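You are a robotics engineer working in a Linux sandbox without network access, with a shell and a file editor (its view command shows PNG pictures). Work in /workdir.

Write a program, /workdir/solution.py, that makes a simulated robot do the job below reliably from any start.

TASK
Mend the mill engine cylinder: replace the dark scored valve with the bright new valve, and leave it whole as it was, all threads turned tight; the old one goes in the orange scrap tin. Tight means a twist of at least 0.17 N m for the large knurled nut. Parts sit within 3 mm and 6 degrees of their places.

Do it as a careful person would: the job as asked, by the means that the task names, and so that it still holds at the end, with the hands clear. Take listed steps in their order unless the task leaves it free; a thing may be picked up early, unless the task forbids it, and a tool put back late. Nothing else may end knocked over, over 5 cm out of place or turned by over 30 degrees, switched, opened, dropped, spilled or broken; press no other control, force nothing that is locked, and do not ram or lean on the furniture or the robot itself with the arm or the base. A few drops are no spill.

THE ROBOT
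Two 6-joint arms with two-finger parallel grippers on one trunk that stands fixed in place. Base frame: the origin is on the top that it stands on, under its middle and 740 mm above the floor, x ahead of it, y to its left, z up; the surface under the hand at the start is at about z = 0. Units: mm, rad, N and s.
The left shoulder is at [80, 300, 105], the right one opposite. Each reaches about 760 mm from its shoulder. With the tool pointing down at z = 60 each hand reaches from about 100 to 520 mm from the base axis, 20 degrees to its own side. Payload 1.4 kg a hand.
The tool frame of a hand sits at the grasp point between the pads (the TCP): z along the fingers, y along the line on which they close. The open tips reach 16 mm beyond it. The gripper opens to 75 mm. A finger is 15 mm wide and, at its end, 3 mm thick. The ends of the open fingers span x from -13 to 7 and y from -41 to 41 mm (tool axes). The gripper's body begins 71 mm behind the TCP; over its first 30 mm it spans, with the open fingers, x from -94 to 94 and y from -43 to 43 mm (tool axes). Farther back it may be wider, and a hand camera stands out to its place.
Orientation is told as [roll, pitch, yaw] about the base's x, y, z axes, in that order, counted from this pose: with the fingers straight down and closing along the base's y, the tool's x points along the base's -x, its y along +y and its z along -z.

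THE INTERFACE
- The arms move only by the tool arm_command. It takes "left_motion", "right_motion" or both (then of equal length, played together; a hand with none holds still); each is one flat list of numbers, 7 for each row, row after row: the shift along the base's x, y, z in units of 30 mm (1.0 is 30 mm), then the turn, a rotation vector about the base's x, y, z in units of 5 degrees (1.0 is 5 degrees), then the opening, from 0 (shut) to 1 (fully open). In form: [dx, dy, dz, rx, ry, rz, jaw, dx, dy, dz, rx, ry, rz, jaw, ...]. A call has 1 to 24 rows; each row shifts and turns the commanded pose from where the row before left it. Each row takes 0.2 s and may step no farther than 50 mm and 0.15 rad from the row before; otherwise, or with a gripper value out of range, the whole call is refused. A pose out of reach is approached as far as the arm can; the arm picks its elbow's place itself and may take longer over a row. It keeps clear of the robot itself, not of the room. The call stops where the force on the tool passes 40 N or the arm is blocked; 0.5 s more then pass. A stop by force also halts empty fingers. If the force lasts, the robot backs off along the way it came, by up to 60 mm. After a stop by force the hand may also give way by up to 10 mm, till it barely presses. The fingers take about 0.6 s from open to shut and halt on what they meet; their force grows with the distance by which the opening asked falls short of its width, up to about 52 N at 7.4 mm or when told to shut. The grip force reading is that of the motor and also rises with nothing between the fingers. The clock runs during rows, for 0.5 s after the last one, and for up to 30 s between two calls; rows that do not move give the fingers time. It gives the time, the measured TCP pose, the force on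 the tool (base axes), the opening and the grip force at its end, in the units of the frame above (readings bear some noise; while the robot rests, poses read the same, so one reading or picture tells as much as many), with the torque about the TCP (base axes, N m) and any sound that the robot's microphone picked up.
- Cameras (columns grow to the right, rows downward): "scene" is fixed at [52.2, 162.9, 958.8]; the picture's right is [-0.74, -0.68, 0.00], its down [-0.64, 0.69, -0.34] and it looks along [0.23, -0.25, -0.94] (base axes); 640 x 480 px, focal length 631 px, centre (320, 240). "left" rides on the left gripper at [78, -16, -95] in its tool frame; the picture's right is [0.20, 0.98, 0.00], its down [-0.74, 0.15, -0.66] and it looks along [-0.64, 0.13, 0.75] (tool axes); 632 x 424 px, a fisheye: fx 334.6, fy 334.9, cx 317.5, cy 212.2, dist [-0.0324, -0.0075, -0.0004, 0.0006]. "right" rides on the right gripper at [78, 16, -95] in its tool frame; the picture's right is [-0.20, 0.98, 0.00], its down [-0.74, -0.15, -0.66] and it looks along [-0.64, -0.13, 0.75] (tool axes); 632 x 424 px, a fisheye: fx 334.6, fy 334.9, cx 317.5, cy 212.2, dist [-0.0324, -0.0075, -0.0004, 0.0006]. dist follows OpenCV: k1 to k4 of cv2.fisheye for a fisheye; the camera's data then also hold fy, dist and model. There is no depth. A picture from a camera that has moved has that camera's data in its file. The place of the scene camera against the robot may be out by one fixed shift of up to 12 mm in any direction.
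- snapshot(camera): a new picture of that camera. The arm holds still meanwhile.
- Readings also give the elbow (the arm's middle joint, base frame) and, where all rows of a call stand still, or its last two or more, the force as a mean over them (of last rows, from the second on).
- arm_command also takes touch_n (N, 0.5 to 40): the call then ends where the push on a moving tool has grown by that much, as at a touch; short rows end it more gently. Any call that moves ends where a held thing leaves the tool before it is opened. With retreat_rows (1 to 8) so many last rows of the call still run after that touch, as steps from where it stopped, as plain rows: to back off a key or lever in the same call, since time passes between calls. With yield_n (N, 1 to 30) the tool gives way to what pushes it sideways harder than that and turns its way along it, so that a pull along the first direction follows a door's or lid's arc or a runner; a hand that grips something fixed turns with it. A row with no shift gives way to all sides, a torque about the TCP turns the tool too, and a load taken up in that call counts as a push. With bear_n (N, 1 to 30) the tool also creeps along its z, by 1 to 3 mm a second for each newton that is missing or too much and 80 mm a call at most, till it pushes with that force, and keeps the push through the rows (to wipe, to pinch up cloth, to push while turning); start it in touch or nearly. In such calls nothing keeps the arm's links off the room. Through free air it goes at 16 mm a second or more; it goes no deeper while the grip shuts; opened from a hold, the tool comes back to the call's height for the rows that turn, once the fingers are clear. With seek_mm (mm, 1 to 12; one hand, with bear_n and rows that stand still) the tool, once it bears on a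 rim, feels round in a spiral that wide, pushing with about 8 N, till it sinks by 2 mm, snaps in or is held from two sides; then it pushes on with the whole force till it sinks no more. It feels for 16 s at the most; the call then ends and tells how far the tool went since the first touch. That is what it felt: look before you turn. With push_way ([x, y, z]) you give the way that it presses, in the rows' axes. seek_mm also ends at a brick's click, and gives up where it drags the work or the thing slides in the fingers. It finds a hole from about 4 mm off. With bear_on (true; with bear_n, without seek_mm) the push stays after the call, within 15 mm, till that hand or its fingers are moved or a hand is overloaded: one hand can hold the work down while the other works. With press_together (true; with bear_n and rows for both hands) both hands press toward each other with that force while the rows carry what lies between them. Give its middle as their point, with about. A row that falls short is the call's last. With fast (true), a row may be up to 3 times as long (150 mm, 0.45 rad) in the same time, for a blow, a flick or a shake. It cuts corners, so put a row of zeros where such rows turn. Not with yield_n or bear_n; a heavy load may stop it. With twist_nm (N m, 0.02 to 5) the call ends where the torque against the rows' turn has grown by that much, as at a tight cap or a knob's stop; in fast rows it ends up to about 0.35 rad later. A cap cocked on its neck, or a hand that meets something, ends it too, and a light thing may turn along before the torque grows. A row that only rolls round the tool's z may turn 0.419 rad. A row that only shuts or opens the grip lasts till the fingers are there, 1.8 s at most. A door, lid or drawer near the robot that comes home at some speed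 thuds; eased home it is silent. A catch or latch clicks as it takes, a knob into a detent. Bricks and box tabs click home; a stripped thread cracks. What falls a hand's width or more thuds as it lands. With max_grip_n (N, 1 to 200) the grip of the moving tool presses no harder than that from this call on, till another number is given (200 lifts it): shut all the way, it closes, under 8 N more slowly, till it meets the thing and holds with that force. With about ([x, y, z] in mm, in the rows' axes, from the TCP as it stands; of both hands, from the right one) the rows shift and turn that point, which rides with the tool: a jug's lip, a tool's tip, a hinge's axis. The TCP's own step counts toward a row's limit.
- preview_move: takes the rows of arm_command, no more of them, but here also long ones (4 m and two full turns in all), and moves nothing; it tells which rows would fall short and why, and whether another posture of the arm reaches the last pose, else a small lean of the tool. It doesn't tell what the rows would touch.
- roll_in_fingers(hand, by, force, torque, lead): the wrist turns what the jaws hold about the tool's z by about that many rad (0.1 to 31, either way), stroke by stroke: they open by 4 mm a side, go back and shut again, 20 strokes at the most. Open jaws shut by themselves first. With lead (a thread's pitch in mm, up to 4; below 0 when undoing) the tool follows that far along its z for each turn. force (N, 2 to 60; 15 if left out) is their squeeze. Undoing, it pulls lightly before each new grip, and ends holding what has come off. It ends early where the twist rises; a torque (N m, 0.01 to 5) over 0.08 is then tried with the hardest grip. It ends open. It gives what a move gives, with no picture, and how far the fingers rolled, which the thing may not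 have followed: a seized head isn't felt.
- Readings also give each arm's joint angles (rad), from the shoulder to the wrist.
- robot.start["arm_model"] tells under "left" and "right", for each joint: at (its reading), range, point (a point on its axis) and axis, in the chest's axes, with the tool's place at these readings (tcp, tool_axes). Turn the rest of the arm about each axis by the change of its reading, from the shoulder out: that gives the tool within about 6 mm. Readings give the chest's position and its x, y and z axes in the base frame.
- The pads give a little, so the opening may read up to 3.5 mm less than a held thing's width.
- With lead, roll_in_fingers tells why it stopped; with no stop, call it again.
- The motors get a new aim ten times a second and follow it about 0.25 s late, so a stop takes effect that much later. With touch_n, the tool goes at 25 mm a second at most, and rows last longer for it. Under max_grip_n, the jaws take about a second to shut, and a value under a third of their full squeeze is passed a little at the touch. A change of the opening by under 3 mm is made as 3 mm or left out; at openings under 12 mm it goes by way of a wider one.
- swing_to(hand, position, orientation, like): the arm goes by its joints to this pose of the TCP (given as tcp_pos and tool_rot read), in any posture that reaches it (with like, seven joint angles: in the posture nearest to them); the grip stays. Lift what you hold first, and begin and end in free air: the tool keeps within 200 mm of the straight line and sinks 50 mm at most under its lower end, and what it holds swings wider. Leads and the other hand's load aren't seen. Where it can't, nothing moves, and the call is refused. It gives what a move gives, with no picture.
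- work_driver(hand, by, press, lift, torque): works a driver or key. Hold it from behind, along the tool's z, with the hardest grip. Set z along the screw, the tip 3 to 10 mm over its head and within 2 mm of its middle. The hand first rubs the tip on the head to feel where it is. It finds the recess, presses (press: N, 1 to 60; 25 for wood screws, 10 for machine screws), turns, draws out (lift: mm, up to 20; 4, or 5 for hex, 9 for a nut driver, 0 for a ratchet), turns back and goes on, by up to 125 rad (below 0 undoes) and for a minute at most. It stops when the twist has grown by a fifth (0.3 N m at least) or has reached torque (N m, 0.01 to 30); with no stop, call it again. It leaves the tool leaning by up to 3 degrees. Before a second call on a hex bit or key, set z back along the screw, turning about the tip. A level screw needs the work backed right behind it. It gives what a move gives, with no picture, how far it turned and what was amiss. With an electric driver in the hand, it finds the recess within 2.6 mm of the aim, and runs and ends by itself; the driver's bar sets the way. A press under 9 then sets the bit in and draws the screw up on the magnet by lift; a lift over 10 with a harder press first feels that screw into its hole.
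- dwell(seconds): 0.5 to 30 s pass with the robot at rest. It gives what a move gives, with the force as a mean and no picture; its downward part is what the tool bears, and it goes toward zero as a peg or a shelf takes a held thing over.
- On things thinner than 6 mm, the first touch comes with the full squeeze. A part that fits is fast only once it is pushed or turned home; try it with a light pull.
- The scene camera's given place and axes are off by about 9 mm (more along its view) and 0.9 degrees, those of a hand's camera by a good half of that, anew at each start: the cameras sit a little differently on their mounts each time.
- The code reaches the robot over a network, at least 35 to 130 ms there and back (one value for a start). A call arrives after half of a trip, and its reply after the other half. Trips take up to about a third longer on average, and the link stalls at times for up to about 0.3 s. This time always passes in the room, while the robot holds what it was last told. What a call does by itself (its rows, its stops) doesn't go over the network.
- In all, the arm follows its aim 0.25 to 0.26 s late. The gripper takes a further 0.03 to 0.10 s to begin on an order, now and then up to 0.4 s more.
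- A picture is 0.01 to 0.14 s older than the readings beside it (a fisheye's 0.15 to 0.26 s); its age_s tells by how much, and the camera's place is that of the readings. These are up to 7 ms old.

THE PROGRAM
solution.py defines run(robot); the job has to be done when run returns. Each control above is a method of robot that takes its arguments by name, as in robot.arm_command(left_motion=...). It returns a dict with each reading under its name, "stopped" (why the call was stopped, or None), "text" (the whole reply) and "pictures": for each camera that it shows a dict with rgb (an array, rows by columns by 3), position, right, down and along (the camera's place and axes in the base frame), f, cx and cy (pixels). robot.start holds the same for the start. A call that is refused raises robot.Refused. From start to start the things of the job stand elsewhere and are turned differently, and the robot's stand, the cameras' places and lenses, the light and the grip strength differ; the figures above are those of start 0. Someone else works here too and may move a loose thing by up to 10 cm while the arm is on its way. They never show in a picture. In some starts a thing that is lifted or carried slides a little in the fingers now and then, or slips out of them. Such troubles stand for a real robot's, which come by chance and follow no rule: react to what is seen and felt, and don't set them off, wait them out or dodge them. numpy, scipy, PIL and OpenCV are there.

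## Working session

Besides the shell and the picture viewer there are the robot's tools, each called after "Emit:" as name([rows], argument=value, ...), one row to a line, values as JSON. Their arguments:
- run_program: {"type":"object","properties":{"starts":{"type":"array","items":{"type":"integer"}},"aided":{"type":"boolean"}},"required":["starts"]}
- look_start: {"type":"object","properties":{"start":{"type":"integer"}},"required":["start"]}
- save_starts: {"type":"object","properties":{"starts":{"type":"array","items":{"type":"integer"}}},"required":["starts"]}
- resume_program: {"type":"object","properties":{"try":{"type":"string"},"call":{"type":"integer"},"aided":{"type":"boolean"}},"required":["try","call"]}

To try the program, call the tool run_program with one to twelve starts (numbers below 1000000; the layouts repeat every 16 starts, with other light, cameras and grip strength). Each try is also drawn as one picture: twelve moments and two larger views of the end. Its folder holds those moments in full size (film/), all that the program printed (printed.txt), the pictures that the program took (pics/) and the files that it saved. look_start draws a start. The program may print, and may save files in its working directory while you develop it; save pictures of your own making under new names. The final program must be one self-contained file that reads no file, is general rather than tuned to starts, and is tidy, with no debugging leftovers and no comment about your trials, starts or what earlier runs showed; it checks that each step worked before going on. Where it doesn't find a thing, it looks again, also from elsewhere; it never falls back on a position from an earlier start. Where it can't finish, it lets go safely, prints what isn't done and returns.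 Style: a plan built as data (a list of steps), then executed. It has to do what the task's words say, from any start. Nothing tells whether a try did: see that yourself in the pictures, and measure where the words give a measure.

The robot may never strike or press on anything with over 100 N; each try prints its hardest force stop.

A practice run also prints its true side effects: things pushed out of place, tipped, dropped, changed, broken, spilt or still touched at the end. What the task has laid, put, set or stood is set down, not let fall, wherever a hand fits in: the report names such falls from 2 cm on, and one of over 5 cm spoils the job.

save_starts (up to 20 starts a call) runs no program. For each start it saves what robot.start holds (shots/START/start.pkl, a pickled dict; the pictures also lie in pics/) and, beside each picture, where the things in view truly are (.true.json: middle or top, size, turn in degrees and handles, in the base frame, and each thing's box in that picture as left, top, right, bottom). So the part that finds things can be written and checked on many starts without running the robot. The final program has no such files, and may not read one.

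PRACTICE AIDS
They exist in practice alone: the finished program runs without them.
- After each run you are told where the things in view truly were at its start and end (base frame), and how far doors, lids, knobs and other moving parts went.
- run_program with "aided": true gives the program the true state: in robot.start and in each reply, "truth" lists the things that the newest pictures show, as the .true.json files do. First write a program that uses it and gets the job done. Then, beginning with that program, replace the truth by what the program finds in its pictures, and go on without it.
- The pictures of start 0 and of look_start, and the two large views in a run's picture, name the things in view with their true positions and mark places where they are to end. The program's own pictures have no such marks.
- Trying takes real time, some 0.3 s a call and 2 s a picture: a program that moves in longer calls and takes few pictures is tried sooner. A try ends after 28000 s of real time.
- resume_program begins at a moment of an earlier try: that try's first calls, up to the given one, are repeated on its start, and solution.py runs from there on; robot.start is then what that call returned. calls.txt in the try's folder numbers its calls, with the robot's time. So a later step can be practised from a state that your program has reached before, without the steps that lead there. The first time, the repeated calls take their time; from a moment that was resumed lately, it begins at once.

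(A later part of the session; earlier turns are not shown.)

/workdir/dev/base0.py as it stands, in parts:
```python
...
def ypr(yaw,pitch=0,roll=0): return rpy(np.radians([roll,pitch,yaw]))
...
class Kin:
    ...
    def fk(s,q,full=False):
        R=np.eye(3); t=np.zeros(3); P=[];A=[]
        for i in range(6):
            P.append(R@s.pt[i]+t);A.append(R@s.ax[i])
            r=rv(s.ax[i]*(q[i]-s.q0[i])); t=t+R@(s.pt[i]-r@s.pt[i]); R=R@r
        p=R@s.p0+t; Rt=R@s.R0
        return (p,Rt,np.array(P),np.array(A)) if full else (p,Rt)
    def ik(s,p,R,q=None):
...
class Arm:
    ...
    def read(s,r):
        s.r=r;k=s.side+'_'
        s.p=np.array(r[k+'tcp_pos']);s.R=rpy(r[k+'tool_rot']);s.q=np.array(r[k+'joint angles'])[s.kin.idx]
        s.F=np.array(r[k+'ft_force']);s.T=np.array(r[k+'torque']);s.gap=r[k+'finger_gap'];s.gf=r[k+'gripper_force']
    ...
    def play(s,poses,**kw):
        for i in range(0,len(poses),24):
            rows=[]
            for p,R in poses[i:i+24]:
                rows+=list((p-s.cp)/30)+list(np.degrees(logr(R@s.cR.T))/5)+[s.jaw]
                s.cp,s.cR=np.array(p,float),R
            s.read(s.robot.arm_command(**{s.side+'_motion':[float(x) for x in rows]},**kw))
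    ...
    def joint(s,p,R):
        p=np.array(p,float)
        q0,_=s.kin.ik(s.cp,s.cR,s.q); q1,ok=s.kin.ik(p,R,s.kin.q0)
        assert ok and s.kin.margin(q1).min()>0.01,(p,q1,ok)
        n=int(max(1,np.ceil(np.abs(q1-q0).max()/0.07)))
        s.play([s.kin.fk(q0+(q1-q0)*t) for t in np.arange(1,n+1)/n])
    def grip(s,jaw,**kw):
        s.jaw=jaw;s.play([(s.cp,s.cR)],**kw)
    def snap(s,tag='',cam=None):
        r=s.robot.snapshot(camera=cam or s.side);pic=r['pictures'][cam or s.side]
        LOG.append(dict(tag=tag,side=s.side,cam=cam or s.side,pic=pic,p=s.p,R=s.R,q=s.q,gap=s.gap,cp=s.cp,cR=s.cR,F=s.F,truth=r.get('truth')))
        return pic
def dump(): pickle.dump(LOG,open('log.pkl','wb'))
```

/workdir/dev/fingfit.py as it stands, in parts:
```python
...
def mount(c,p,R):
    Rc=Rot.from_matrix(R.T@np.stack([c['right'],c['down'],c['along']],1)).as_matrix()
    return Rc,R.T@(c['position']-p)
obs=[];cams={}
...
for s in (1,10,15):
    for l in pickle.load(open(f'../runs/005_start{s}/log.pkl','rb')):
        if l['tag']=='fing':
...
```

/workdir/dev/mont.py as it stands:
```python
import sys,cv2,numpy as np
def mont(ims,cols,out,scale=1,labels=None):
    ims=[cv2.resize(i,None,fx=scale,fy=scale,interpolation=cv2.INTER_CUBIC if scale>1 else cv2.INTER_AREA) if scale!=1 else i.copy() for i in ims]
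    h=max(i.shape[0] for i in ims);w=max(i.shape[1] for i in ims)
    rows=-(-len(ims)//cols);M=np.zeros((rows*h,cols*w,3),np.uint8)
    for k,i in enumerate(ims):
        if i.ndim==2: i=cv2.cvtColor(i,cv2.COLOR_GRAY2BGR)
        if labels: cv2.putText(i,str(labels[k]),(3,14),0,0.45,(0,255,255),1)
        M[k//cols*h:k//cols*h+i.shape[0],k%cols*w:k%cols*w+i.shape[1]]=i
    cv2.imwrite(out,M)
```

View /tmp/a.png

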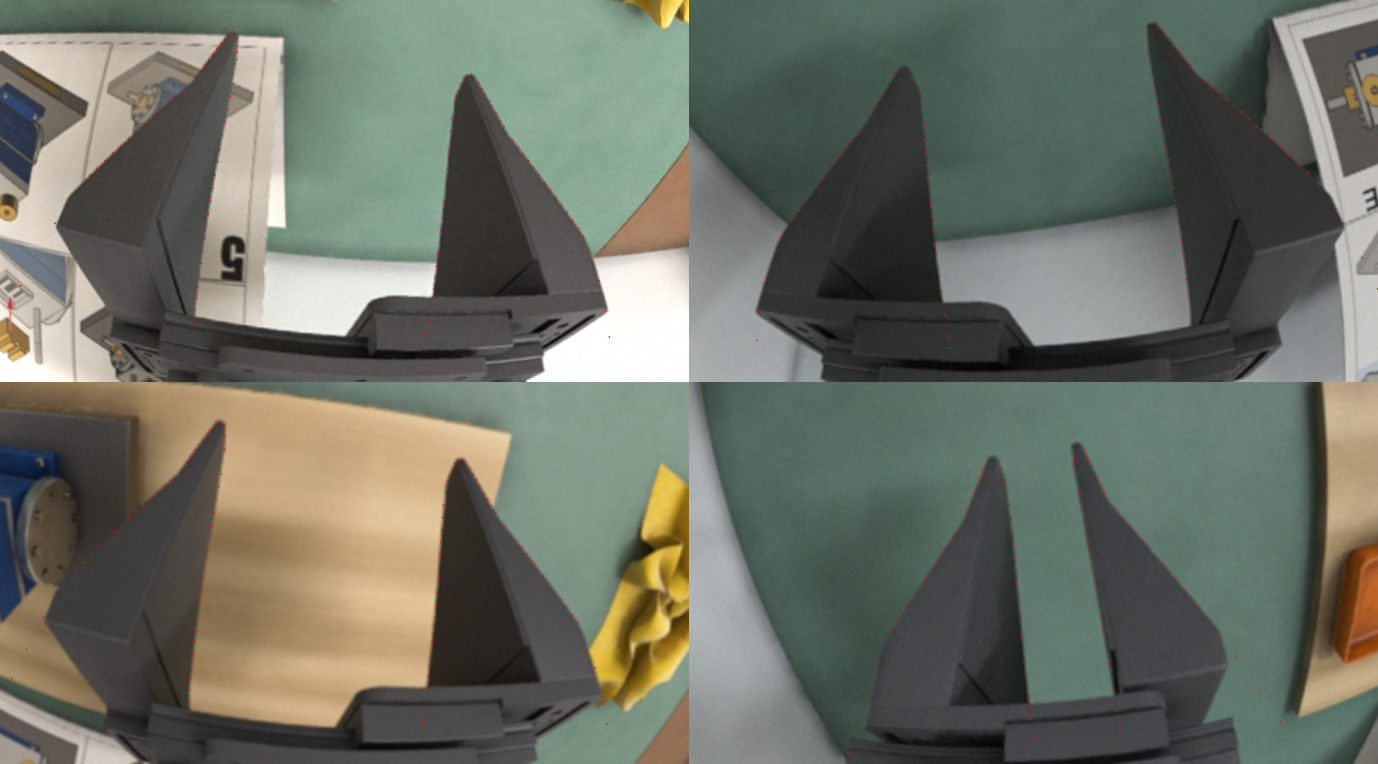

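```bash
cd /workdir/dev; mkdir -p src; cat > src/10_geom.py <<'EOF'
import itertools

import cv2
import numpy as np
from scipy.spatial import ConvexHull
from scipy.spatial.transform import Rotation

# ---------------------------------------------------------------- geometry

DOWN = np.diag([-1.0, 1.0, -1.0])
UP = np.array([0.0, 0.0, 1.0])
DEG = np.pi / 180


def turn(vector):
    return cv2.Rodrigues(np.asarray(vector, float))[0]


def turn_vector(matrix):
    return Rotation.from_matrix(matrix[:3, :3]).as_rotvec()


def pose(position=(0, 0, 0), axes=None):
    out = np.eye(4)
    out[:3, 3] = position
    if axes is not None:
        out[:3, :3] = axes
    return out


def flat(x, y, z, yaw=0.0):
    return pose((x, y, z), turn((0, 0, yaw)))


def inverse(frame):
    return pose(-frame[:3, :3].T @ frame[:3, 3], frame[:3, :3].T)


def place(frame, points):
    return np.asarray(points, float) @ frame[:3, :3].T + frame[:3, 3]


def shifted(frame, by):
    return pose(frame[:3, 3] + by, frame[:3, :3])


def nudged(frame, step):
    """The frame shifted by step[:3] and turned about its own origin by step[3:], in outer axes."""
    return pose(frame[:3, 3] + step[:3], turn(step[3:]) @ frame[:3, :3])


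def step_between(start, end):
    return np.r_[end[:3, 3] - start[:3, 3], turn_vector(end[:3, :3] @ start[:3, :3].T)]


def yaw_of(frame):
    return np.arctan2(frame[1, 0], frame[0, 0])


def wrapped(angle, period=2 * np.pi):
    return (angle + period / 2) % period - period / 2


def unit(vector):
    return vector / (np.linalg.norm(vector, axis=-1, keepdims=True) + 1e-12)


def length(vector):
    return float(np.linalg.norm(vector))
EOF
cat > src/20_shape.py <<'EOF'


# ---------------------------------------------------------------- shapes


class Shape:
    """Edges that a camera can see, and convex solids that hide what is behind them."""

    def __init__(self, spacing=3.0):
        self.spacing = spacing
        self.points, self.tangents = np.zeros((0, 3)), np.zeros((0, 3))
        self.solids, self.rounds = [], []

    def _add(self, points, tangents):
        self.points = np.vstack([self.points, points])
        self.tangents = np.vstack([self.tangents, np.broadcast_to(tangents, points.shape)])
        return self

    def line(self, a, b):
        a, b = np.array(a, float), np.array(b, float)
        count = max(1, round(length(b - a) / self.spacing))
        return self._add(a + np.outer((np.arange(count) + 0.5) / count, b - a), unit(b - a))

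    def outline(self, corners):
        for a, b in zip(corners, np.roll(corners, -1, axis=0)):
            self.line(a, b)
        return self

    def oblong(self, half_x, half_y, z):
        return self.outline([(half_x * i, half_y * j, z) for i, j in ((1, 1), (-1, 1), (-1, -1), (1, -1))])

    @staticmethod
    def _ring(axis, count):
        u, v = np.eye(3)[(axis + 1) % 3], np.eye(3)[(axis + 2) % 3]
        angle = (np.arange(count) + 0.5) * 2 * np.pi / count
        return np.outer(np.cos(angle), u) + np.outer(np.sin(angle), v)

    def circle(self, centre, radius, axis=2):
        ring = self._ring(axis, max(12, round(2 * np.pi * radius / self.spacing)))
        return self._add(centre + radius * ring, np.cross(np.eye(3)[axis], ring))

    def solid(self, corners):
        planes = ConvexHull(corners).equations
        self.solids.append(np.unique(planes.round(5), axis=0))
        return self

    def box(self, low, high, foot=True):
        corners = np.array(list(itertools.product(*zip(low, high))), float)
        for a, b in itertools.combinations(corners, 2):
            if np.count_nonzero(a != b) == 1 and (foot or max(a[2], b[2]) > low[2]):
                self.line(a, b)
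        return self.solid(corners)

    def rod(self, start, radius, extent, axis=2, ends=(0, 1)):
        start, along = np.array(start, float), np.eye(3)[axis] * extent
        for end in ends:
            self.circle(start + end * along, radius, axis)
        self.rounds.append((start, along, radius))
        ring = start + radius * self._ring(axis, 16)
        return self.solid(np.vstack([ring, ring + along]))

    def join(self, other, frame=np.eye(4)):
        axes = frame[:3, :3]
        self._add(place(frame, other.points), other.tangents @ axes.T)
        for planes in other.solids:
            normals = planes[:, :3] @ axes.T
            self.solids.append(np.c_[normals, planes[:, 3] - normals @ frame[:3, 3]])
        self.rounds += [(place(frame, start), axes @ along, radius) for start, along, radius in other.rounds]
        return self

    def hides(self, eye, points, skin=-0.3):
        """Which points lie behind one of the solids, these grown by skin."""
        hidden = np.zeros(len(points), bool)
        for planes in self.solids:
            at_eye = planes[:, :3] @ eye + planes[:, 3] - skin
            rate = (points - eye) @ planes[:, :3].T
            rate[np.abs(rate) < 1e-9] = 1e-9
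            crossing = -at_eye / rate
            enter = np.where(rate < 0, crossing, 0).max(axis=1)
            leave = np.where(rate > 0, crossing, 1).min(axis=1)
            hidden |= np.maximum(enter, 0) < np.minimum(leave, 1)
        return hidden

    def edges(self, eye):
        """The edge points seen from eye, with their directions."""
        points, tangents = [self.points], [self.tangents]
        for start, along, radius in self.rounds:
            axis = unit(along)
            to_eye = eye - start - axis * (axis @ (eye - start))
            if length(to_eye) > 1.2 * radius:
                near, count = radius / length(to_eye), max(1, round(length(along) / self.spacing))
                for side in (-1, 1):
                    rim = near * unit(to_eye) + side * np.sqrt(1 - near ** 2) * np.cross(axis, unit(to_eye))
                    points.append(start + radius * rim + np.outer((np.arange(count) + 0.5) / count, along))
                    tangents.append(np.tile(axis, (count, 1)))
        points, tangents = np.vstack(points), np.vstack(tangents)
        seen = ~self.hides(eye, points) & (np.abs((unit(points - eye) * tangents).sum(axis=1)) < 0.97)
        return points[seen], tangents[seen]


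FINGER_TIP = 15.5
FINGER = np.array([[6.1, 3.07, 14.26], [5.8, 0.5, 15.5], [-6.6, -0.46, 14.5], [6.15, 7.49, -11.0],
                   [6.05, 24.0, -50.5], [-75.15, 3.98, -61.0]])
FINGER_EDGES = ((0, 3, 8, 0.1, 0.9), (3, 4, 14, 0.07, 0.9), (5, 2, 18, 0.3, 0.95), (2, 1, 3, 0.2, 0.7),
                (1, 0, 1, 0.5, 0.5))


def gripper_shape(gap):
    shape = Shape()
    tip = [(6.2, 0, 16), (6.2, 3, 16), (-6.6, 0, 16), (-6.6, 3, 16)]
    knee = [(6.2, 0.8, -11), (6.2, 7.5, -11), (-30, 0.8, -11), (-30, 7.5, -11)]
    root = [(6.2, 2.5, -62), (6.2, 24, -50), (6.2, 24, -62), (-76, 3, -62), (-76, 24, -62)]
    for side in (-1, 1):
        for corners in (tip + knee, knee + root):
            shape.solid((np.array(corners) + (0, gap / 2, 0)) * (1, side, 1))
    return shape.solid(list(itertools.product((-94, 7), (-62, 62), (-100, -61))))
EOF
cat > src/30_view.py <<'EOF'


# ---------------------------------------------------------------- pictures


class View:
    """One picture and the place of the camera that took it."""

    def __init__(self, picture, frame=None):
        self.rgb = np.asarray(picture["rgb"], np.uint8)
        self.height, self.width = self.rgb.shape[:2]
        self.focal = np.array([picture["f"], picture.get("fy", picture["f"])])
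        self.centre = np.array([picture["cx"], picture["cy"]]) - 0.5
        self.dist = np.array(picture["dist"]) if picture.get("model") == "fisheye" else None
        axes = Rotation.from_matrix(np.column_stack([picture[k] for k in ("right", "down", "along")]))
        self.frame = pose(picture["position"], axes.as_matrix()) if frame is None else frame
        self.tone = cv2.GaussianBlur(np.log(self.rgb.astype(np.float32) + 25), (0, 0), 0.7)
        grey = self.tone.mean(axis=2, keepdims=True)
        self.ink = grey + 1.8 * (self.tone - grey)
        self.covers = []

    def _bent(self, angle):
        return angle * np.polyval(np.r_[self.dist[::-1], 1], angle ** 2)

    def pixels(self, points):
        """Where points, given in the camera's own frame, lie in the picture."""
        if self.dist is None:
            return points[..., :2] / np.maximum(points[..., 2:], 1) * self.focal + self.centre
        radius = np.linalg.norm(points[..., :2], axis=-1, keepdims=True) + 1e-9
        angle = np.minimum(np.arctan2(radius, points[..., 2:]), 1.5)
        return points[..., :2] * self._bent(angle) / radius * self.focal + self.centre

    def project(self, points):
        return self.pixels(place(inverse(self.frame), points))

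    def rays(self, pixels):
        plane = (np.asarray(pixels, float) - self.centre) / self.focal
        depth = np.ones_like(plane[..., :1])
        if self.dist is not None:
            radius = np.linalg.norm(plane, axis=-1, keepdims=True) + 1e-9
            angle = radius.copy()
            for _ in range(6):
                angle += radius - self._bent(angle)
            plane, depth = plane * np.sin(angle) / radius, np.cos(angle)
        return unit(np.concatenate([plane, depth], axis=-1)) @ self.frame[:3, :3].T

    def on_level(self, pixels, z):
        """Where the rays through these pixels meet the height z."""
        rays = self.rays(pixels)
        return self.frame[:3, 3] + rays * ((z - self.frame[2, 3]) / np.minimum(rays[..., 2:], -0.02))

    def inside(self, pixels, border=4):
        inside = np.all((pixels >= border) & (pixels <= np.array([self.width, self.height]) - 1 - border), axis=-1)
        if self.dist is not None:
            inside &= np.linalg.norm(pixels - self.centre, axis=-1) < 328 - border
        return inside

    def clear(self, points, covers=()):
        """Which points, given in the camera's frame, are in the picture with nothing in front."""
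        clear = self.inside(self.pixels(points))
        for shape, frame, skin in [*self.covers, *covers]:
            back = inverse(frame)
            clear &= ~shape.hides(back[:3, 3], place(back, points), skin)
        return clear

    def edges(self, shape, frame, covers=()):
        """The visible edge points of a shape at frame (in the camera's frame), in the shape's own."""
        points, tangents = shape.edges(inverse(frame)[:3, 3])
        clear = self.clear(place(frame, points), covers)
        return points[clear], tangents[clear]

    def across(self, frame, points, tangents):
        """The pixels of edge points, and the directions across their edges."""
        pixels = self.pixels(place(frame, points))
        along = unit(self.pixels(place(frame, points + 0.05 * tangents)) - pixels)
        return pixels, along[:, ::-1] * (1, -1)

    @staticmethod
    def sample(image, pixels):
        pixels = pixels.astype(np.float32)
        return cv2.remap(image, pixels[..., 0], pixels[..., 1], cv2.INTER_LINEAR, borderMode=cv2.BORDER_REPLICATE)

    def steps(self, pixels, normals, reach, brighter=False):
        """Offsets and strengths of the three strongest colour steps on a short line through each pixel."""
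        offsets = np.arange(-reach - 1.5, reach + 1.6, 0.5)
        line = pixels[:, None] + normals[:, None] * offsets[:, None]
        beside = normals[:, None, ::-1] * (1.2, -1.2)
        colour = sum(self.sample(self.ink, line + k * beside) for k in (-1, 0, 1)) / 3
        change = colour[:, 4:] - colour[:, :-4]
        rise = change.mean(axis=2) if brighter else np.sqrt((change ** 2).mean(axis=2))
        before, here, after = rise[:, :-2], rise[:, 1:-1], rise[:, 2:]
        peaks = np.where((here >= before) & (here > after), here, 0)
        where = offsets[3:-3] + 0.25 * np.clip((before - after) / (before - 2 * here + after - 1e-9), -1, 1)
        best = np.argsort(-peaks, axis=1)[:, :3]
        return np.take_along_axis(where, best, 1), np.take_along_axis(peaks, best, 1)


class Fit:
    """A fitted pose: frame, the information on its free parameters, and the share of edges that agree."""

    def __init__(self, frame, values, information, agree, count):
        self.frame, self.values, self.information = frame, values, information
        self.agree, self.count = agree, count


def fit_edges(sights, frame_of, spread, reaches=(8, 4, 2), start=None, brighter=False):
    """Moves frame_of(values) till the edges of its shape lie on colour steps.

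    Each sight is (view, to_camera, edges): to_camera turns the frame into one in the camera's axes,
    and edges gives the visible edge points there. spread is the prior uncertainty of the values.
    """
    spread = np.asarray(spread, float)
    values = np.zeros(len(spread)) if start is None else np.array(start, float)
    information, agree, count = np.zeros((len(spread),) * 2), 0.0, 0
    for reach in reaches:
        frame = frame_of(values)
        probes = [frame_of(values + 1e-3 * step) for step in np.diag(spread)]
        slopes, offsets, strengths = [], [], []
        for view, to_camera, edges in sights:
            points, tangents = edges(to_camera(frame))
            if len(points) < 4:
                continue
            pixels, normals = view.across(to_camera(frame), points, tangents)
            moved = np.array([view.pixels(place(to_camera(probe), points)) for probe in probes])
            slopes.append(((moved - pixels) * normals).sum(axis=2).T / 1e-3)
            offset, strength = view.steps(pixels, normals, reach, brighter)
            offsets.append(offset)
            strengths.append(strength)
        if not slopes:
            return Fit(frame, values, information, 0.0, 0)
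        slopes, offsets, strengths = np.vstack(slopes), np.vstack(offsets), np.vstack(strengths)
        trust = np.clip((strengths - 0.03) / 0.17, 0, 1)
        change, rows = np.zeros(len(spread)), np.arange(len(slopes))
        for width in np.geomspace(reach / 2, max(reach / 5, 0.6), 5):
            misses = offsets - (slopes @ change)[:, None]
            weights = trust / (1 + (misses / width) ** 2) ** 2
            best = weights.argmax(axis=1)
            miss, weight = misses[rows, best], weights[rows, best] / max(width, 0.8) ** 2
            information = slopes.T @ (slopes * weight[:, None])
            pull = slopes.T @ (weight * miss) - (values / spread + change)
            change += np.linalg.solve(information + np.eye(len(spread)), pull)
        values = values + change * spread
        agree, count = float(np.mean(trust[rows, best] * np.exp(-(miss / 1.2) ** 2))), len(miss)
    return Fit(frame_of(values), values, information / np.outer(spread, spread), agree, count)
EOF
cat > src/40_calib.py <<'EOF'


def calibrate_mount(shots, mount):
    """The camera's true frame in the tool's, from the fingers' outlines in shots of (view, gap)."""
    def outline(gap):
        points, tangents = [], []
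        for side in (-1, 1):
            corners = (FINGER + (0, gap / 2, 0)) * (1, side, 1)
            for a, b, count, first, last in FINGER_EDGES:
                points.append(corners[a] + np.outer(np.linspace(first, last, count), corners[b] - corners[a]))
                tangents.append(np.tile(side * unit(corners[b] - corners[a]), (count, 1)))
        return np.vstack(points), np.vstack(tangents)

    shifts = np.array(list(itertools.product(np.arange(-15, 15.1, 1.5), repeat=3)))
    scores = np.zeros(len(shifts))
    for view, gap in shots:
        points, tangents = outline(gap)
        normals = view.across(inverse(mount), points, tangents)[1]
        pixels = view.pixels(place(inverse(mount), points - shifts[:, None]))
        grey = cv2.GaussianBlur(view.tone.mean(axis=2), (0, 0), 1.5)
        rise = view.sample(grey, pixels + 2.5 * normals) - view.sample(grey, pixels - 2.5 * normals)
        scores += np.clip(rise, -0.3, 0.3).mean(axis=1)
    sights = [(view, inverse, lambda _, edges=outline(gap): edges) for view, gap in shots]
    fits = [fit_edges(sights, lambda values: nudged(mount, values), [4] * 3 + [0.3 * DEG] * 3, (6, 4, 2, 2),
                      np.r_[shift, 0, 0, 0], brighter=True) for shift in shifts[np.argsort(-scores)[:4]]]
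    return max(fits, key=lambda fit: fit.agree)
EOF
cat > dv.py <<'EOF'
import glob,pickle,os,sys,json
import numpy as np
np.set_printoptions(precision=2,suppress=True,linewidth=220)
for f in sorted(glob.glob('/workdir/dev/src/*.py')): exec(compile(open(f).read(),f,'exec'),globals())
from mont import mont
def draw(view,items,scale=2,crop=None,gamma=0.75):
    im=(255*(view.rgb[:,:,::-1]/255.)**gamma).astype(np.uint8)
    im=cv2.resize(im,None,fx=scale,fy=scale,interpolation=cv2.INTER_CUBIC)
    cols=[(0,0,255),(0,255,0),(255,0,255),(255,255,0),(0,255,255),(255,0,0)]
    for k,px in enumerate(items):
        for a in px:
            x,y=((a+.5)*scale).astype(int);im[max(y-1,0):max(y+1,0),max(x-1,0):max(x+1,0)]=cols[k%6]
    if crop is not None:
        x0,y0,x1,y1=[int(max(0,c)*scale) for c in crop];im=im[y0:y1,x0:x1]
    return im
def epx(view,shape,fc,covers=()): return view.pixels(place(fc,view.edges(shape,fc,covers)[0]))
def truth(s,name):
    return [t for t in json.load(open(f'/workdir/shots/{s}/pics/000_scene.true.json'))['things'] if t['name']==name and 'centre' in t]
EOF
cat > t1.py <<'EOF'
from dv import *
L=pickle.load(open('../runs/005_start10/log.pkl','rb'))
def mounts(L,side):
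    sh=[l for l in L if l['tag']=='fing' and l['side']==side and l['gap']>15]
    nom=inverse(pose(sh[0]['p'],sh[0]['R']))@View(sh[0]['pic']).frame
    f=calibrate_mount([(View(l['pic']),l['gap']) for l in sh],nom)
    return f
if __name__=='__main__':
  f=mounts(L,'left');print(f.frame[:3,3],f.values[3:]/DEG,f.agree)
  top=Shape().box((-39,-25,102),(39,25,112)).box((-39,-25,82),(39,25,102)).rod((29,0,112),12.3,13).rod((-29,0,112),12.3,13).box((-78,-52,12),(78,52,24))
  board=Shape(8).box((-270,-70,0),(270,180,12))
  W=flat(290,125,0,-np.pi/2);ims=[]
  for l in L:
    if l['tag']=='top':
        v=View(l['pic'],pose(l['p'],l['R'])@f.frame);fc=inverse(v.frame)@W
        v.covers=[(gripper_shape(l['gap']),inverse(f.frame),1.5)]
        ims.append(draw(v,[epx(v,top,fc),epx(v,board,fc)],1))
  mont([ims[i] for i in (0,1,3,5,7,9)],2,'/tmp/a.png')
EOF
python3 t1.py
```

```text
[ 80.5  -15.29 -95.27] [-0.62  0.43  0.57] 0.8460683349167681
```

View /tmp/a.png

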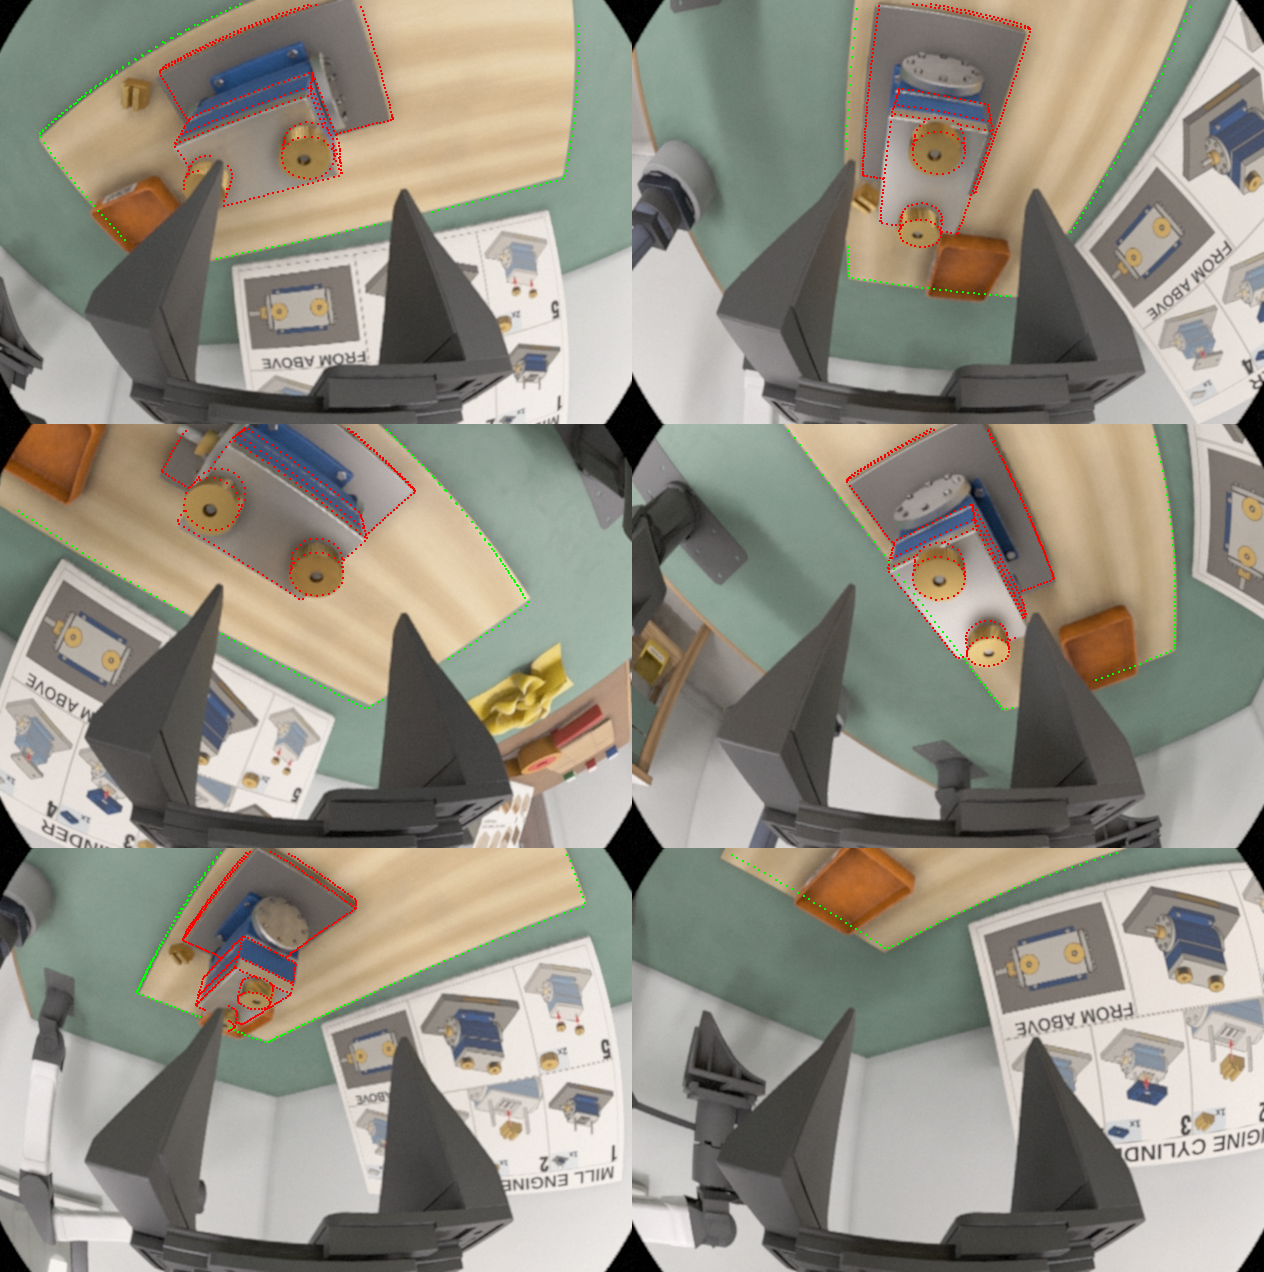

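```bash
cd /workdir/dev; cat > t2.py <<'EOF'
from dv import *
from t1 import mounts
top=Shape().box((-39,-25,102),(39,25,112)).box((-39,-25,82),(39,25,102)).rod((29,0,112),12.3,13).rod((-29,0,112),12.3,13).box((-78,-52,12),(78,52,24))
top.solid(list(itertools.product((-39,39),(-25,25),(24,82)))).join(Shape(8).box((-270,-70,0),(270,180,12)))
ims=[]
for s in (1,10,15):
  L=pickle.load(open(f'../runs/005_start{s}/log.pkl','rb'))
  f=mounts(L,'left');print(s,f.frame[:3,3],f.values[3:]/DEG,f.agree)
  c=truth(s,'blue valve chest')[0]['centre'];W=flat(c[0],c[1],0,-np.pi/2)
  if s==1: L=L+[dict(l,tag='top') for l in pickle.load(open('../runs/004_start1/log.pkl','rb')) if l['tag'] in('top0','top90','side')]
  for l in L:
    if l['tag']=='top':
        T=pose(l['p'],l['R']);v=View(l['pic'],T@f.frame)
        v.covers=[(gripper_shape(l['gap']),inverse(f.frame),1.5)]
        fit=fit_edges([(v,lambda t:inverse(t@f.frame)@W,lambda fc:v.edges(top,fc))],lambda x:nudged(T,x),[6]*3+[3*DEG]*3,(20,12,8,4,2,2))
        print(l['q'],'err',fit.values[:3],fit.values[3:]/DEG,'%.2f'%fit.agree,fit.count)
        if s==1: ims.append(draw(v,[epx(v,top,inverse(fit.frame@f.frame)@W)],3,(150,0,450,240)))
mont([ims[i] for i in (0,4,11,16)],2,'/tmp/a.png',0.8)
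EOF
python3 t2.py
```

```text
1 [ 66.38 -12.43 -90.12] [ 0.05  0.78 -0.07] 0.8925993962829973
[ 0.65 -0.04  1.7   1.41  1.57  0.13] err [-0.43  2.52 -0.03] [ 0.12 -0.27  1.72] 0.67 554
[ 0.77 -0.07  1.72  1.43  1.51 -0.79] err [-1.25  2.94  1.14] [ 0.54 -0.1   1.99] 0.66 460
[ 0.61 -0.07  1.73  1.42  1.61  0.6 ] err [-2.07  0.3   1.2 ] [ 0.08 -0.19  0.93] 0.69 468
[ 0.57 -0.1   1.75  1.45  1.64  1.08] err [-0.9  -0.73  2.05] [ 0.15 -0.19  0.59] 0.69 406
[ 0.72 -0.07  1.72  1.41  1.55 -0.32] err [-1.77  3.15  0.6 ] [ 0.36 -0.23  2.1 ] 0.69 553
[ 0.8  -0.13  1.78  1.48  1.49 -1.46] err [-0.57  3.73  1.15] [ 0.62 -0.14  2.16] 0.60 534
[ 0.43 -0.26  1.91  1.49  1.56 -0.63] err [-1.88 -0.23  0.94] [ 0.12 -0.33  0.99] 0.73 444
[ 0.04 -0.53  1.91  1.47  1.15 -0.94] err [-3.63  3.46  1.24] [0.14 0.98 1.53] 0.75 623
[ 0.69 -0.21  1.63  1.22  1.65  0.14] err [-2.55  2.2  -1.29] [-0.05  0.37  1.25] 0.91 102
[ 0.73  0.01  1.43  1.19  1.51 -0.11] err [-1.17  1.27 -2.23] [0.21 0.37 2.05] 0.85 69
[0.66 0.05 1.59 1.49 1.58 0.66] err [-0.06  1.04  0.54] [ 0.41 -0.59  1.53] 0.66 512
[0.66 0.05 1.69 1.4  1.58 0.66] err [-0.72  1.54  1.48] [ 0.48 -0.4   1.44] 0.66 501
[0.67 0.05 1.62 1.47 1.58 0.66] err [ 0.48  0.84 -1.15] [ 0.34 -0.57  1.43] 0.67 510
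[ 0.88  0.07  1.6   1.48  1.58 -0.68] err [-0.88  2.05  0.12] [ 0.54 -0.3   2.18] 0.67 405
[ 0.88  0.06  1.69  1.41  1.58 -0.68] err [-1.35  3.5   2.45] [ 0.77 -0.21  1.86] 0.65 379
[ 0.48 -0.24  1.88  1.5   1.58 -1.08] err [-1.82  0.14  3.12] [ 0.61 -0.17  1.72] 0.75 515
[ 0.56 -0.23  2.11  1.25  1.58 -1.01] err [-1.45  4.21  2.64] [ 1.27 -0.06  1.4 ] 0.72 321
10 [ 80.5  -15.29 -95.27] [-0.62  0.43  0.57] 0.8460683349167681
[0.55 0.09 1.56 1.41 1.57 0.03] err [-1.31  2.5   1.3 ] [ 0.35 -0.25 -0.58] 0.63 629
[ 0.64  0.07  1.59  1.44  1.51 -0.91] err [1.58 1.93 1.51] [ 0.35 -0.37 -0.09] 0.64 511
[0.51 0.08 1.57 1.42 1.61 0.5 ] err [-2.42  0.09  2.39] [ 0.28 -0.08 -1.2 ] 0.65 548
[0.47 0.06 1.59 1.44 1.64 0.98] err [-1.97 -1.07  1.34] [ 0.6  -0.31 -1.44] 0.66 496
[ 0.6   0.08  1.57  1.42  1.54 -0.43] err [-0.57  1.58  1.45] [ 0.43 -0.34 -0.31] 0.64 589
[ 0.67  0.01  1.65  1.48  1.49 -1.59] err [1.   1.22 1.17] [ 0.27  0.28 -0.32] 0.56 591
[ 0.35 -0.08  1.76  1.47  1.57 -0.72] err [-0.62 -0.31  1.41] [-0.12 -0.35 -0.96] 0.65 506
[ 0.03 -0.34  1.81  1.39  1.14 -0.95] err [-2.89  2.86  2.31] [ 0.11 -0.34 -0.32] 0.65 688
[ 0.57 -0.06  1.5   1.19  1.59  0.04] err [-2.1   1.04 -0.68] [ 0.96 -0.37 -0.77] 0.86 130
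[ 0.63  0.17  1.25  1.2   1.46 -0.2 ] err [-1.63  2.97 -0.1 ] [ 0.97 -0.61 -0.26] 0.84 70
15 [ 72.71 -18.03 -92.4 ] [0.05 0.06 0.25] 0.7930586324066818
[ 0.48 -0.15  1.79  1.41  1.56 -0.04] err [-2.76 -3.89  1.87] [-1.39 -2.34  2.56] 0.69 549
[ 0.6  -0.2   1.83  1.46  1.5  -0.96] err [-4.09 -2.3   3.2 ] [-1.18 -2.09  2.63] 0.69 500
[ 0.43 -0.17  1.81  1.43  1.6   0.41] err [-2.65 -4.16  2.48] [-1.28 -2.49  2.18] 0.69 492
[ 0.38 -0.19  1.82  1.45  1.64  0.89] err [-0.89 -3.58  2.49] [-1.2  -2.81  2.38] 0.74 419
[ 0.55 -0.17  1.82  1.43  1.53 -0.49] err [-3.92 -2.96  1.67] [-1.19 -2.37  2.67] 0.74 602
```

View /tmp/a.png

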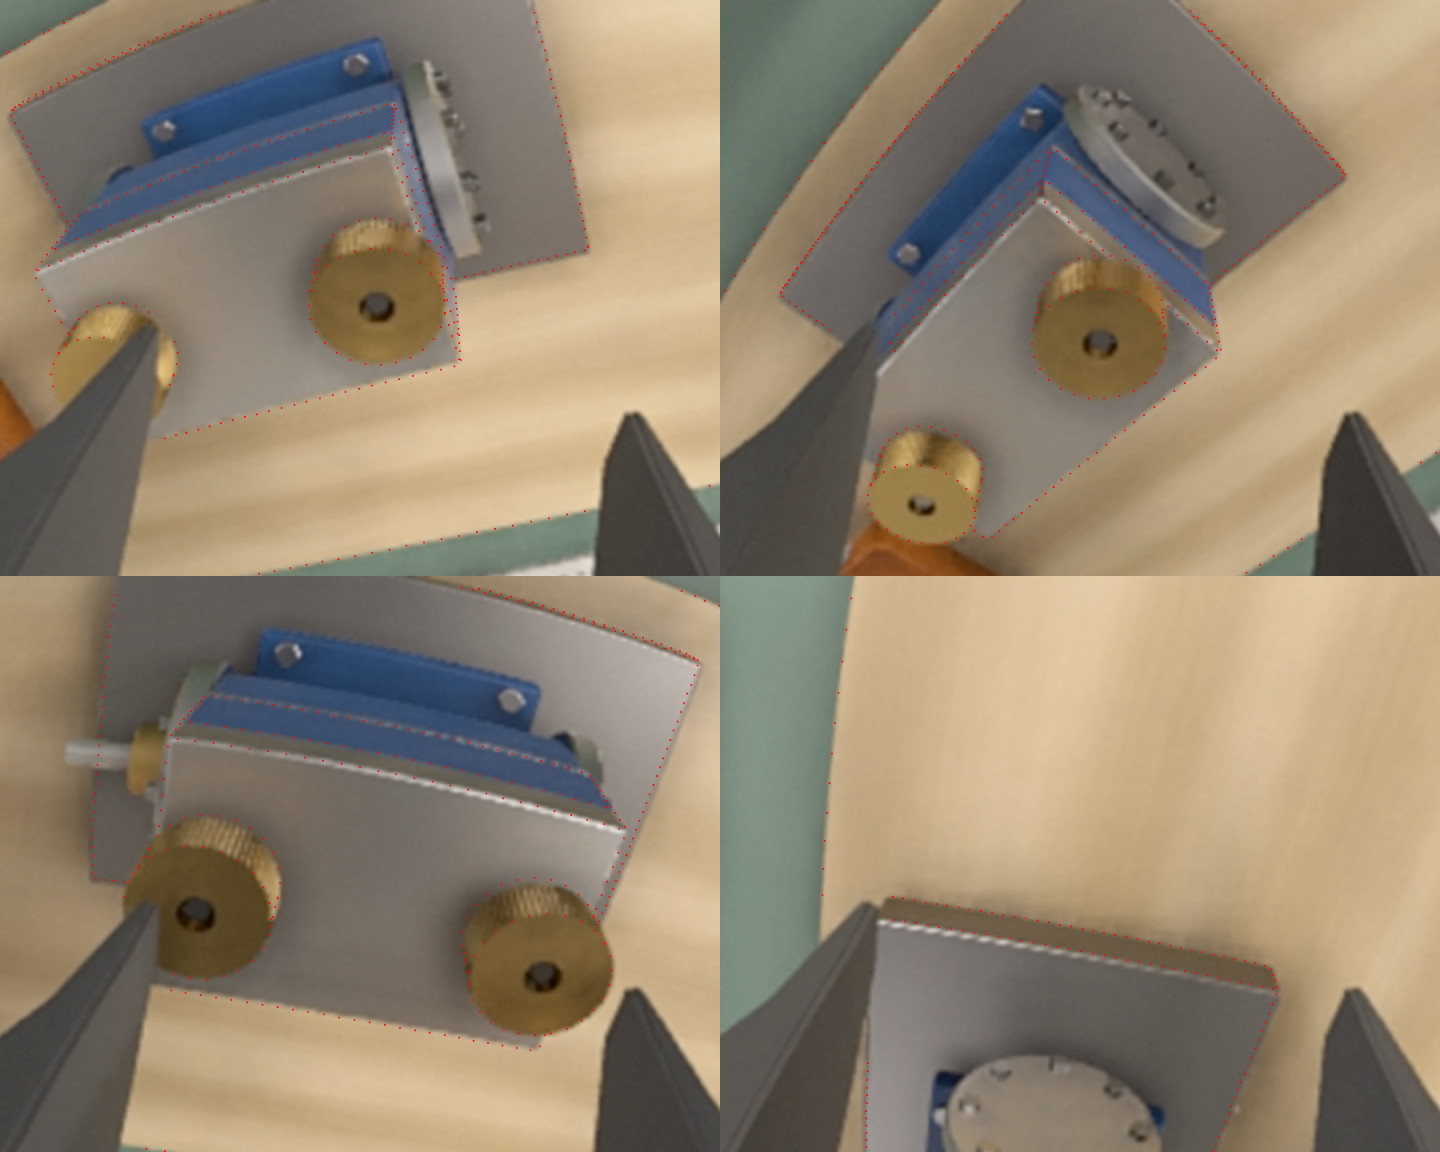

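```bash
cd /workdir/dev
cat > e3.py <<'EOF'
def run(robot):
  try:
    T={t['name']:t for t in robot.start['truth'] if 'centre' in t}
    c=np.array(T['blue mill cylinder']['centre'])
    L=Arm(robot,'left');k=L.kin
    L.joint([300,300,150],ypr(0,0))
    L.joint([230,300,100],ypr(0,25))
    for j in (1,0.6,0.3):
        L.grip(j);L.play([(L.cp,L.cR)]*2);L.snap('fing')
    L.grip(1)
    L.joint([c[0]-20,c[1]+130,160],ypr(-90,0))
    L.joint([c[0],c[1]+10,152],ypr(-90,0))
    q0,_=k.ik(L.cp,L.cR,L.q);D=[]
    def go(q,tag,snap=False):
        L.play([k.fk(x) for x in np.atleast_2d(q)]);qr,_=k.ik(L.p,L.R,L.q);D.append((tag,np.atleast_2d(q)[-1]-q0,qr-q0,L.F,L.T))
        if snap: L.snap(tag)
    for a in list(range(0,24,4))+list(range(24,-24,-4))+list(range(-24,25,4)):
        go(q0+a*1e-3*np.array([1,1,1,1,1,1]),'ramp',True)
    rng=np.random.default_rng(0)
    for amp,n in ((0.012,8),(0.02,8),(0.02,14)):
      for i in range(5):
        q=q0+rng.uniform(-.02,.02,6)
        go(q,'plain')
        go([q+amp*(1-j/n)*(-1)**j*np.array([1,1,-1,1,1,1]) for j in range(n+1)],'dith',True)
    pickle.dump(D,open('D.pkl','wb'))
  finally: dump()
EOF
cat base0.py e3.py > ../solution.py
```

```text
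(no output)
```

Emit:
run_program(starts=[2], aided=true)

```text
start 2: the program ran to its end; ended at 96 s after 121 calls; force stops 0; side effects: none; picture: runs/006_start2/film.png
truly, at the start (base frame, mm): bright new valve middle [234.0, -60.0, 21.0], turned -56.0 degrees; blue valve chest middle [290.0, 75.0, 92.0], turned -90.0 degrees; bright chest plate middle [290.0, 75.0, 107.0], turned -90.0 degrees; large knurled nut middle [290.0, 104.0, 118.0], turned -90.0 degrees; large knurled nut middle [290.0, 46.0, 118.0], turned -90.0 degrees; orange scrap tin top [365.0, -125.0, 16.0], turned -90.0 degrees; orange scrap tin middle [365.0, -125.0, 23.0], turned -90.0 degrees; valve repair board middle [345.0, 75.0, 6.0], turned -90.0 degrees; blue mill cylinder middle [290.0, 75.0, 68.0], turned -90.0 degrees; yellow duster middle [329.0, 556.0, 13.0], its own corners [[216.0, 480.0, 1.0], [433.0, 486.0, 1.0], [429.0, 641.0, 1.0], [228.0, 640.0, 1.0]], 40% lying open; valve leaflet middle [609.0, 77.0, 133.0], turned -90.0 degrees
truly, at the end (base frame, mm): bright new valve middle [234.0, -60.0, 21.0], turned -56.0 degrees; blue valve chest middle [290.0, 75.0, 92.0], turned -90.0 degrees; bright chest plate middle [290.0, 75.0, 107.0], turned -90.0 degrees; large knurled nut middle [290.0, 104.0, 118.0], turned -90.0 degrees; large knurled nut middle [290.0, 46.0, 118.0], turned -90.0 degrees; orange scrap tin top [365.0, -125.0, 16.0], turned -90.0 degrees; blue mill cylinder middle [290.0, 75.0, 68.0], turned -90.0 degrees; valve repair board middle [345.0, 75.0, 6.0], turned -90.0 degrees; orange scrap tin middle [365.0, -125.0, 23.0], turned -90.0 degrees; valve leaflet middle [609.0, 77.0, 133.0], turned -90.0 degrees
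```

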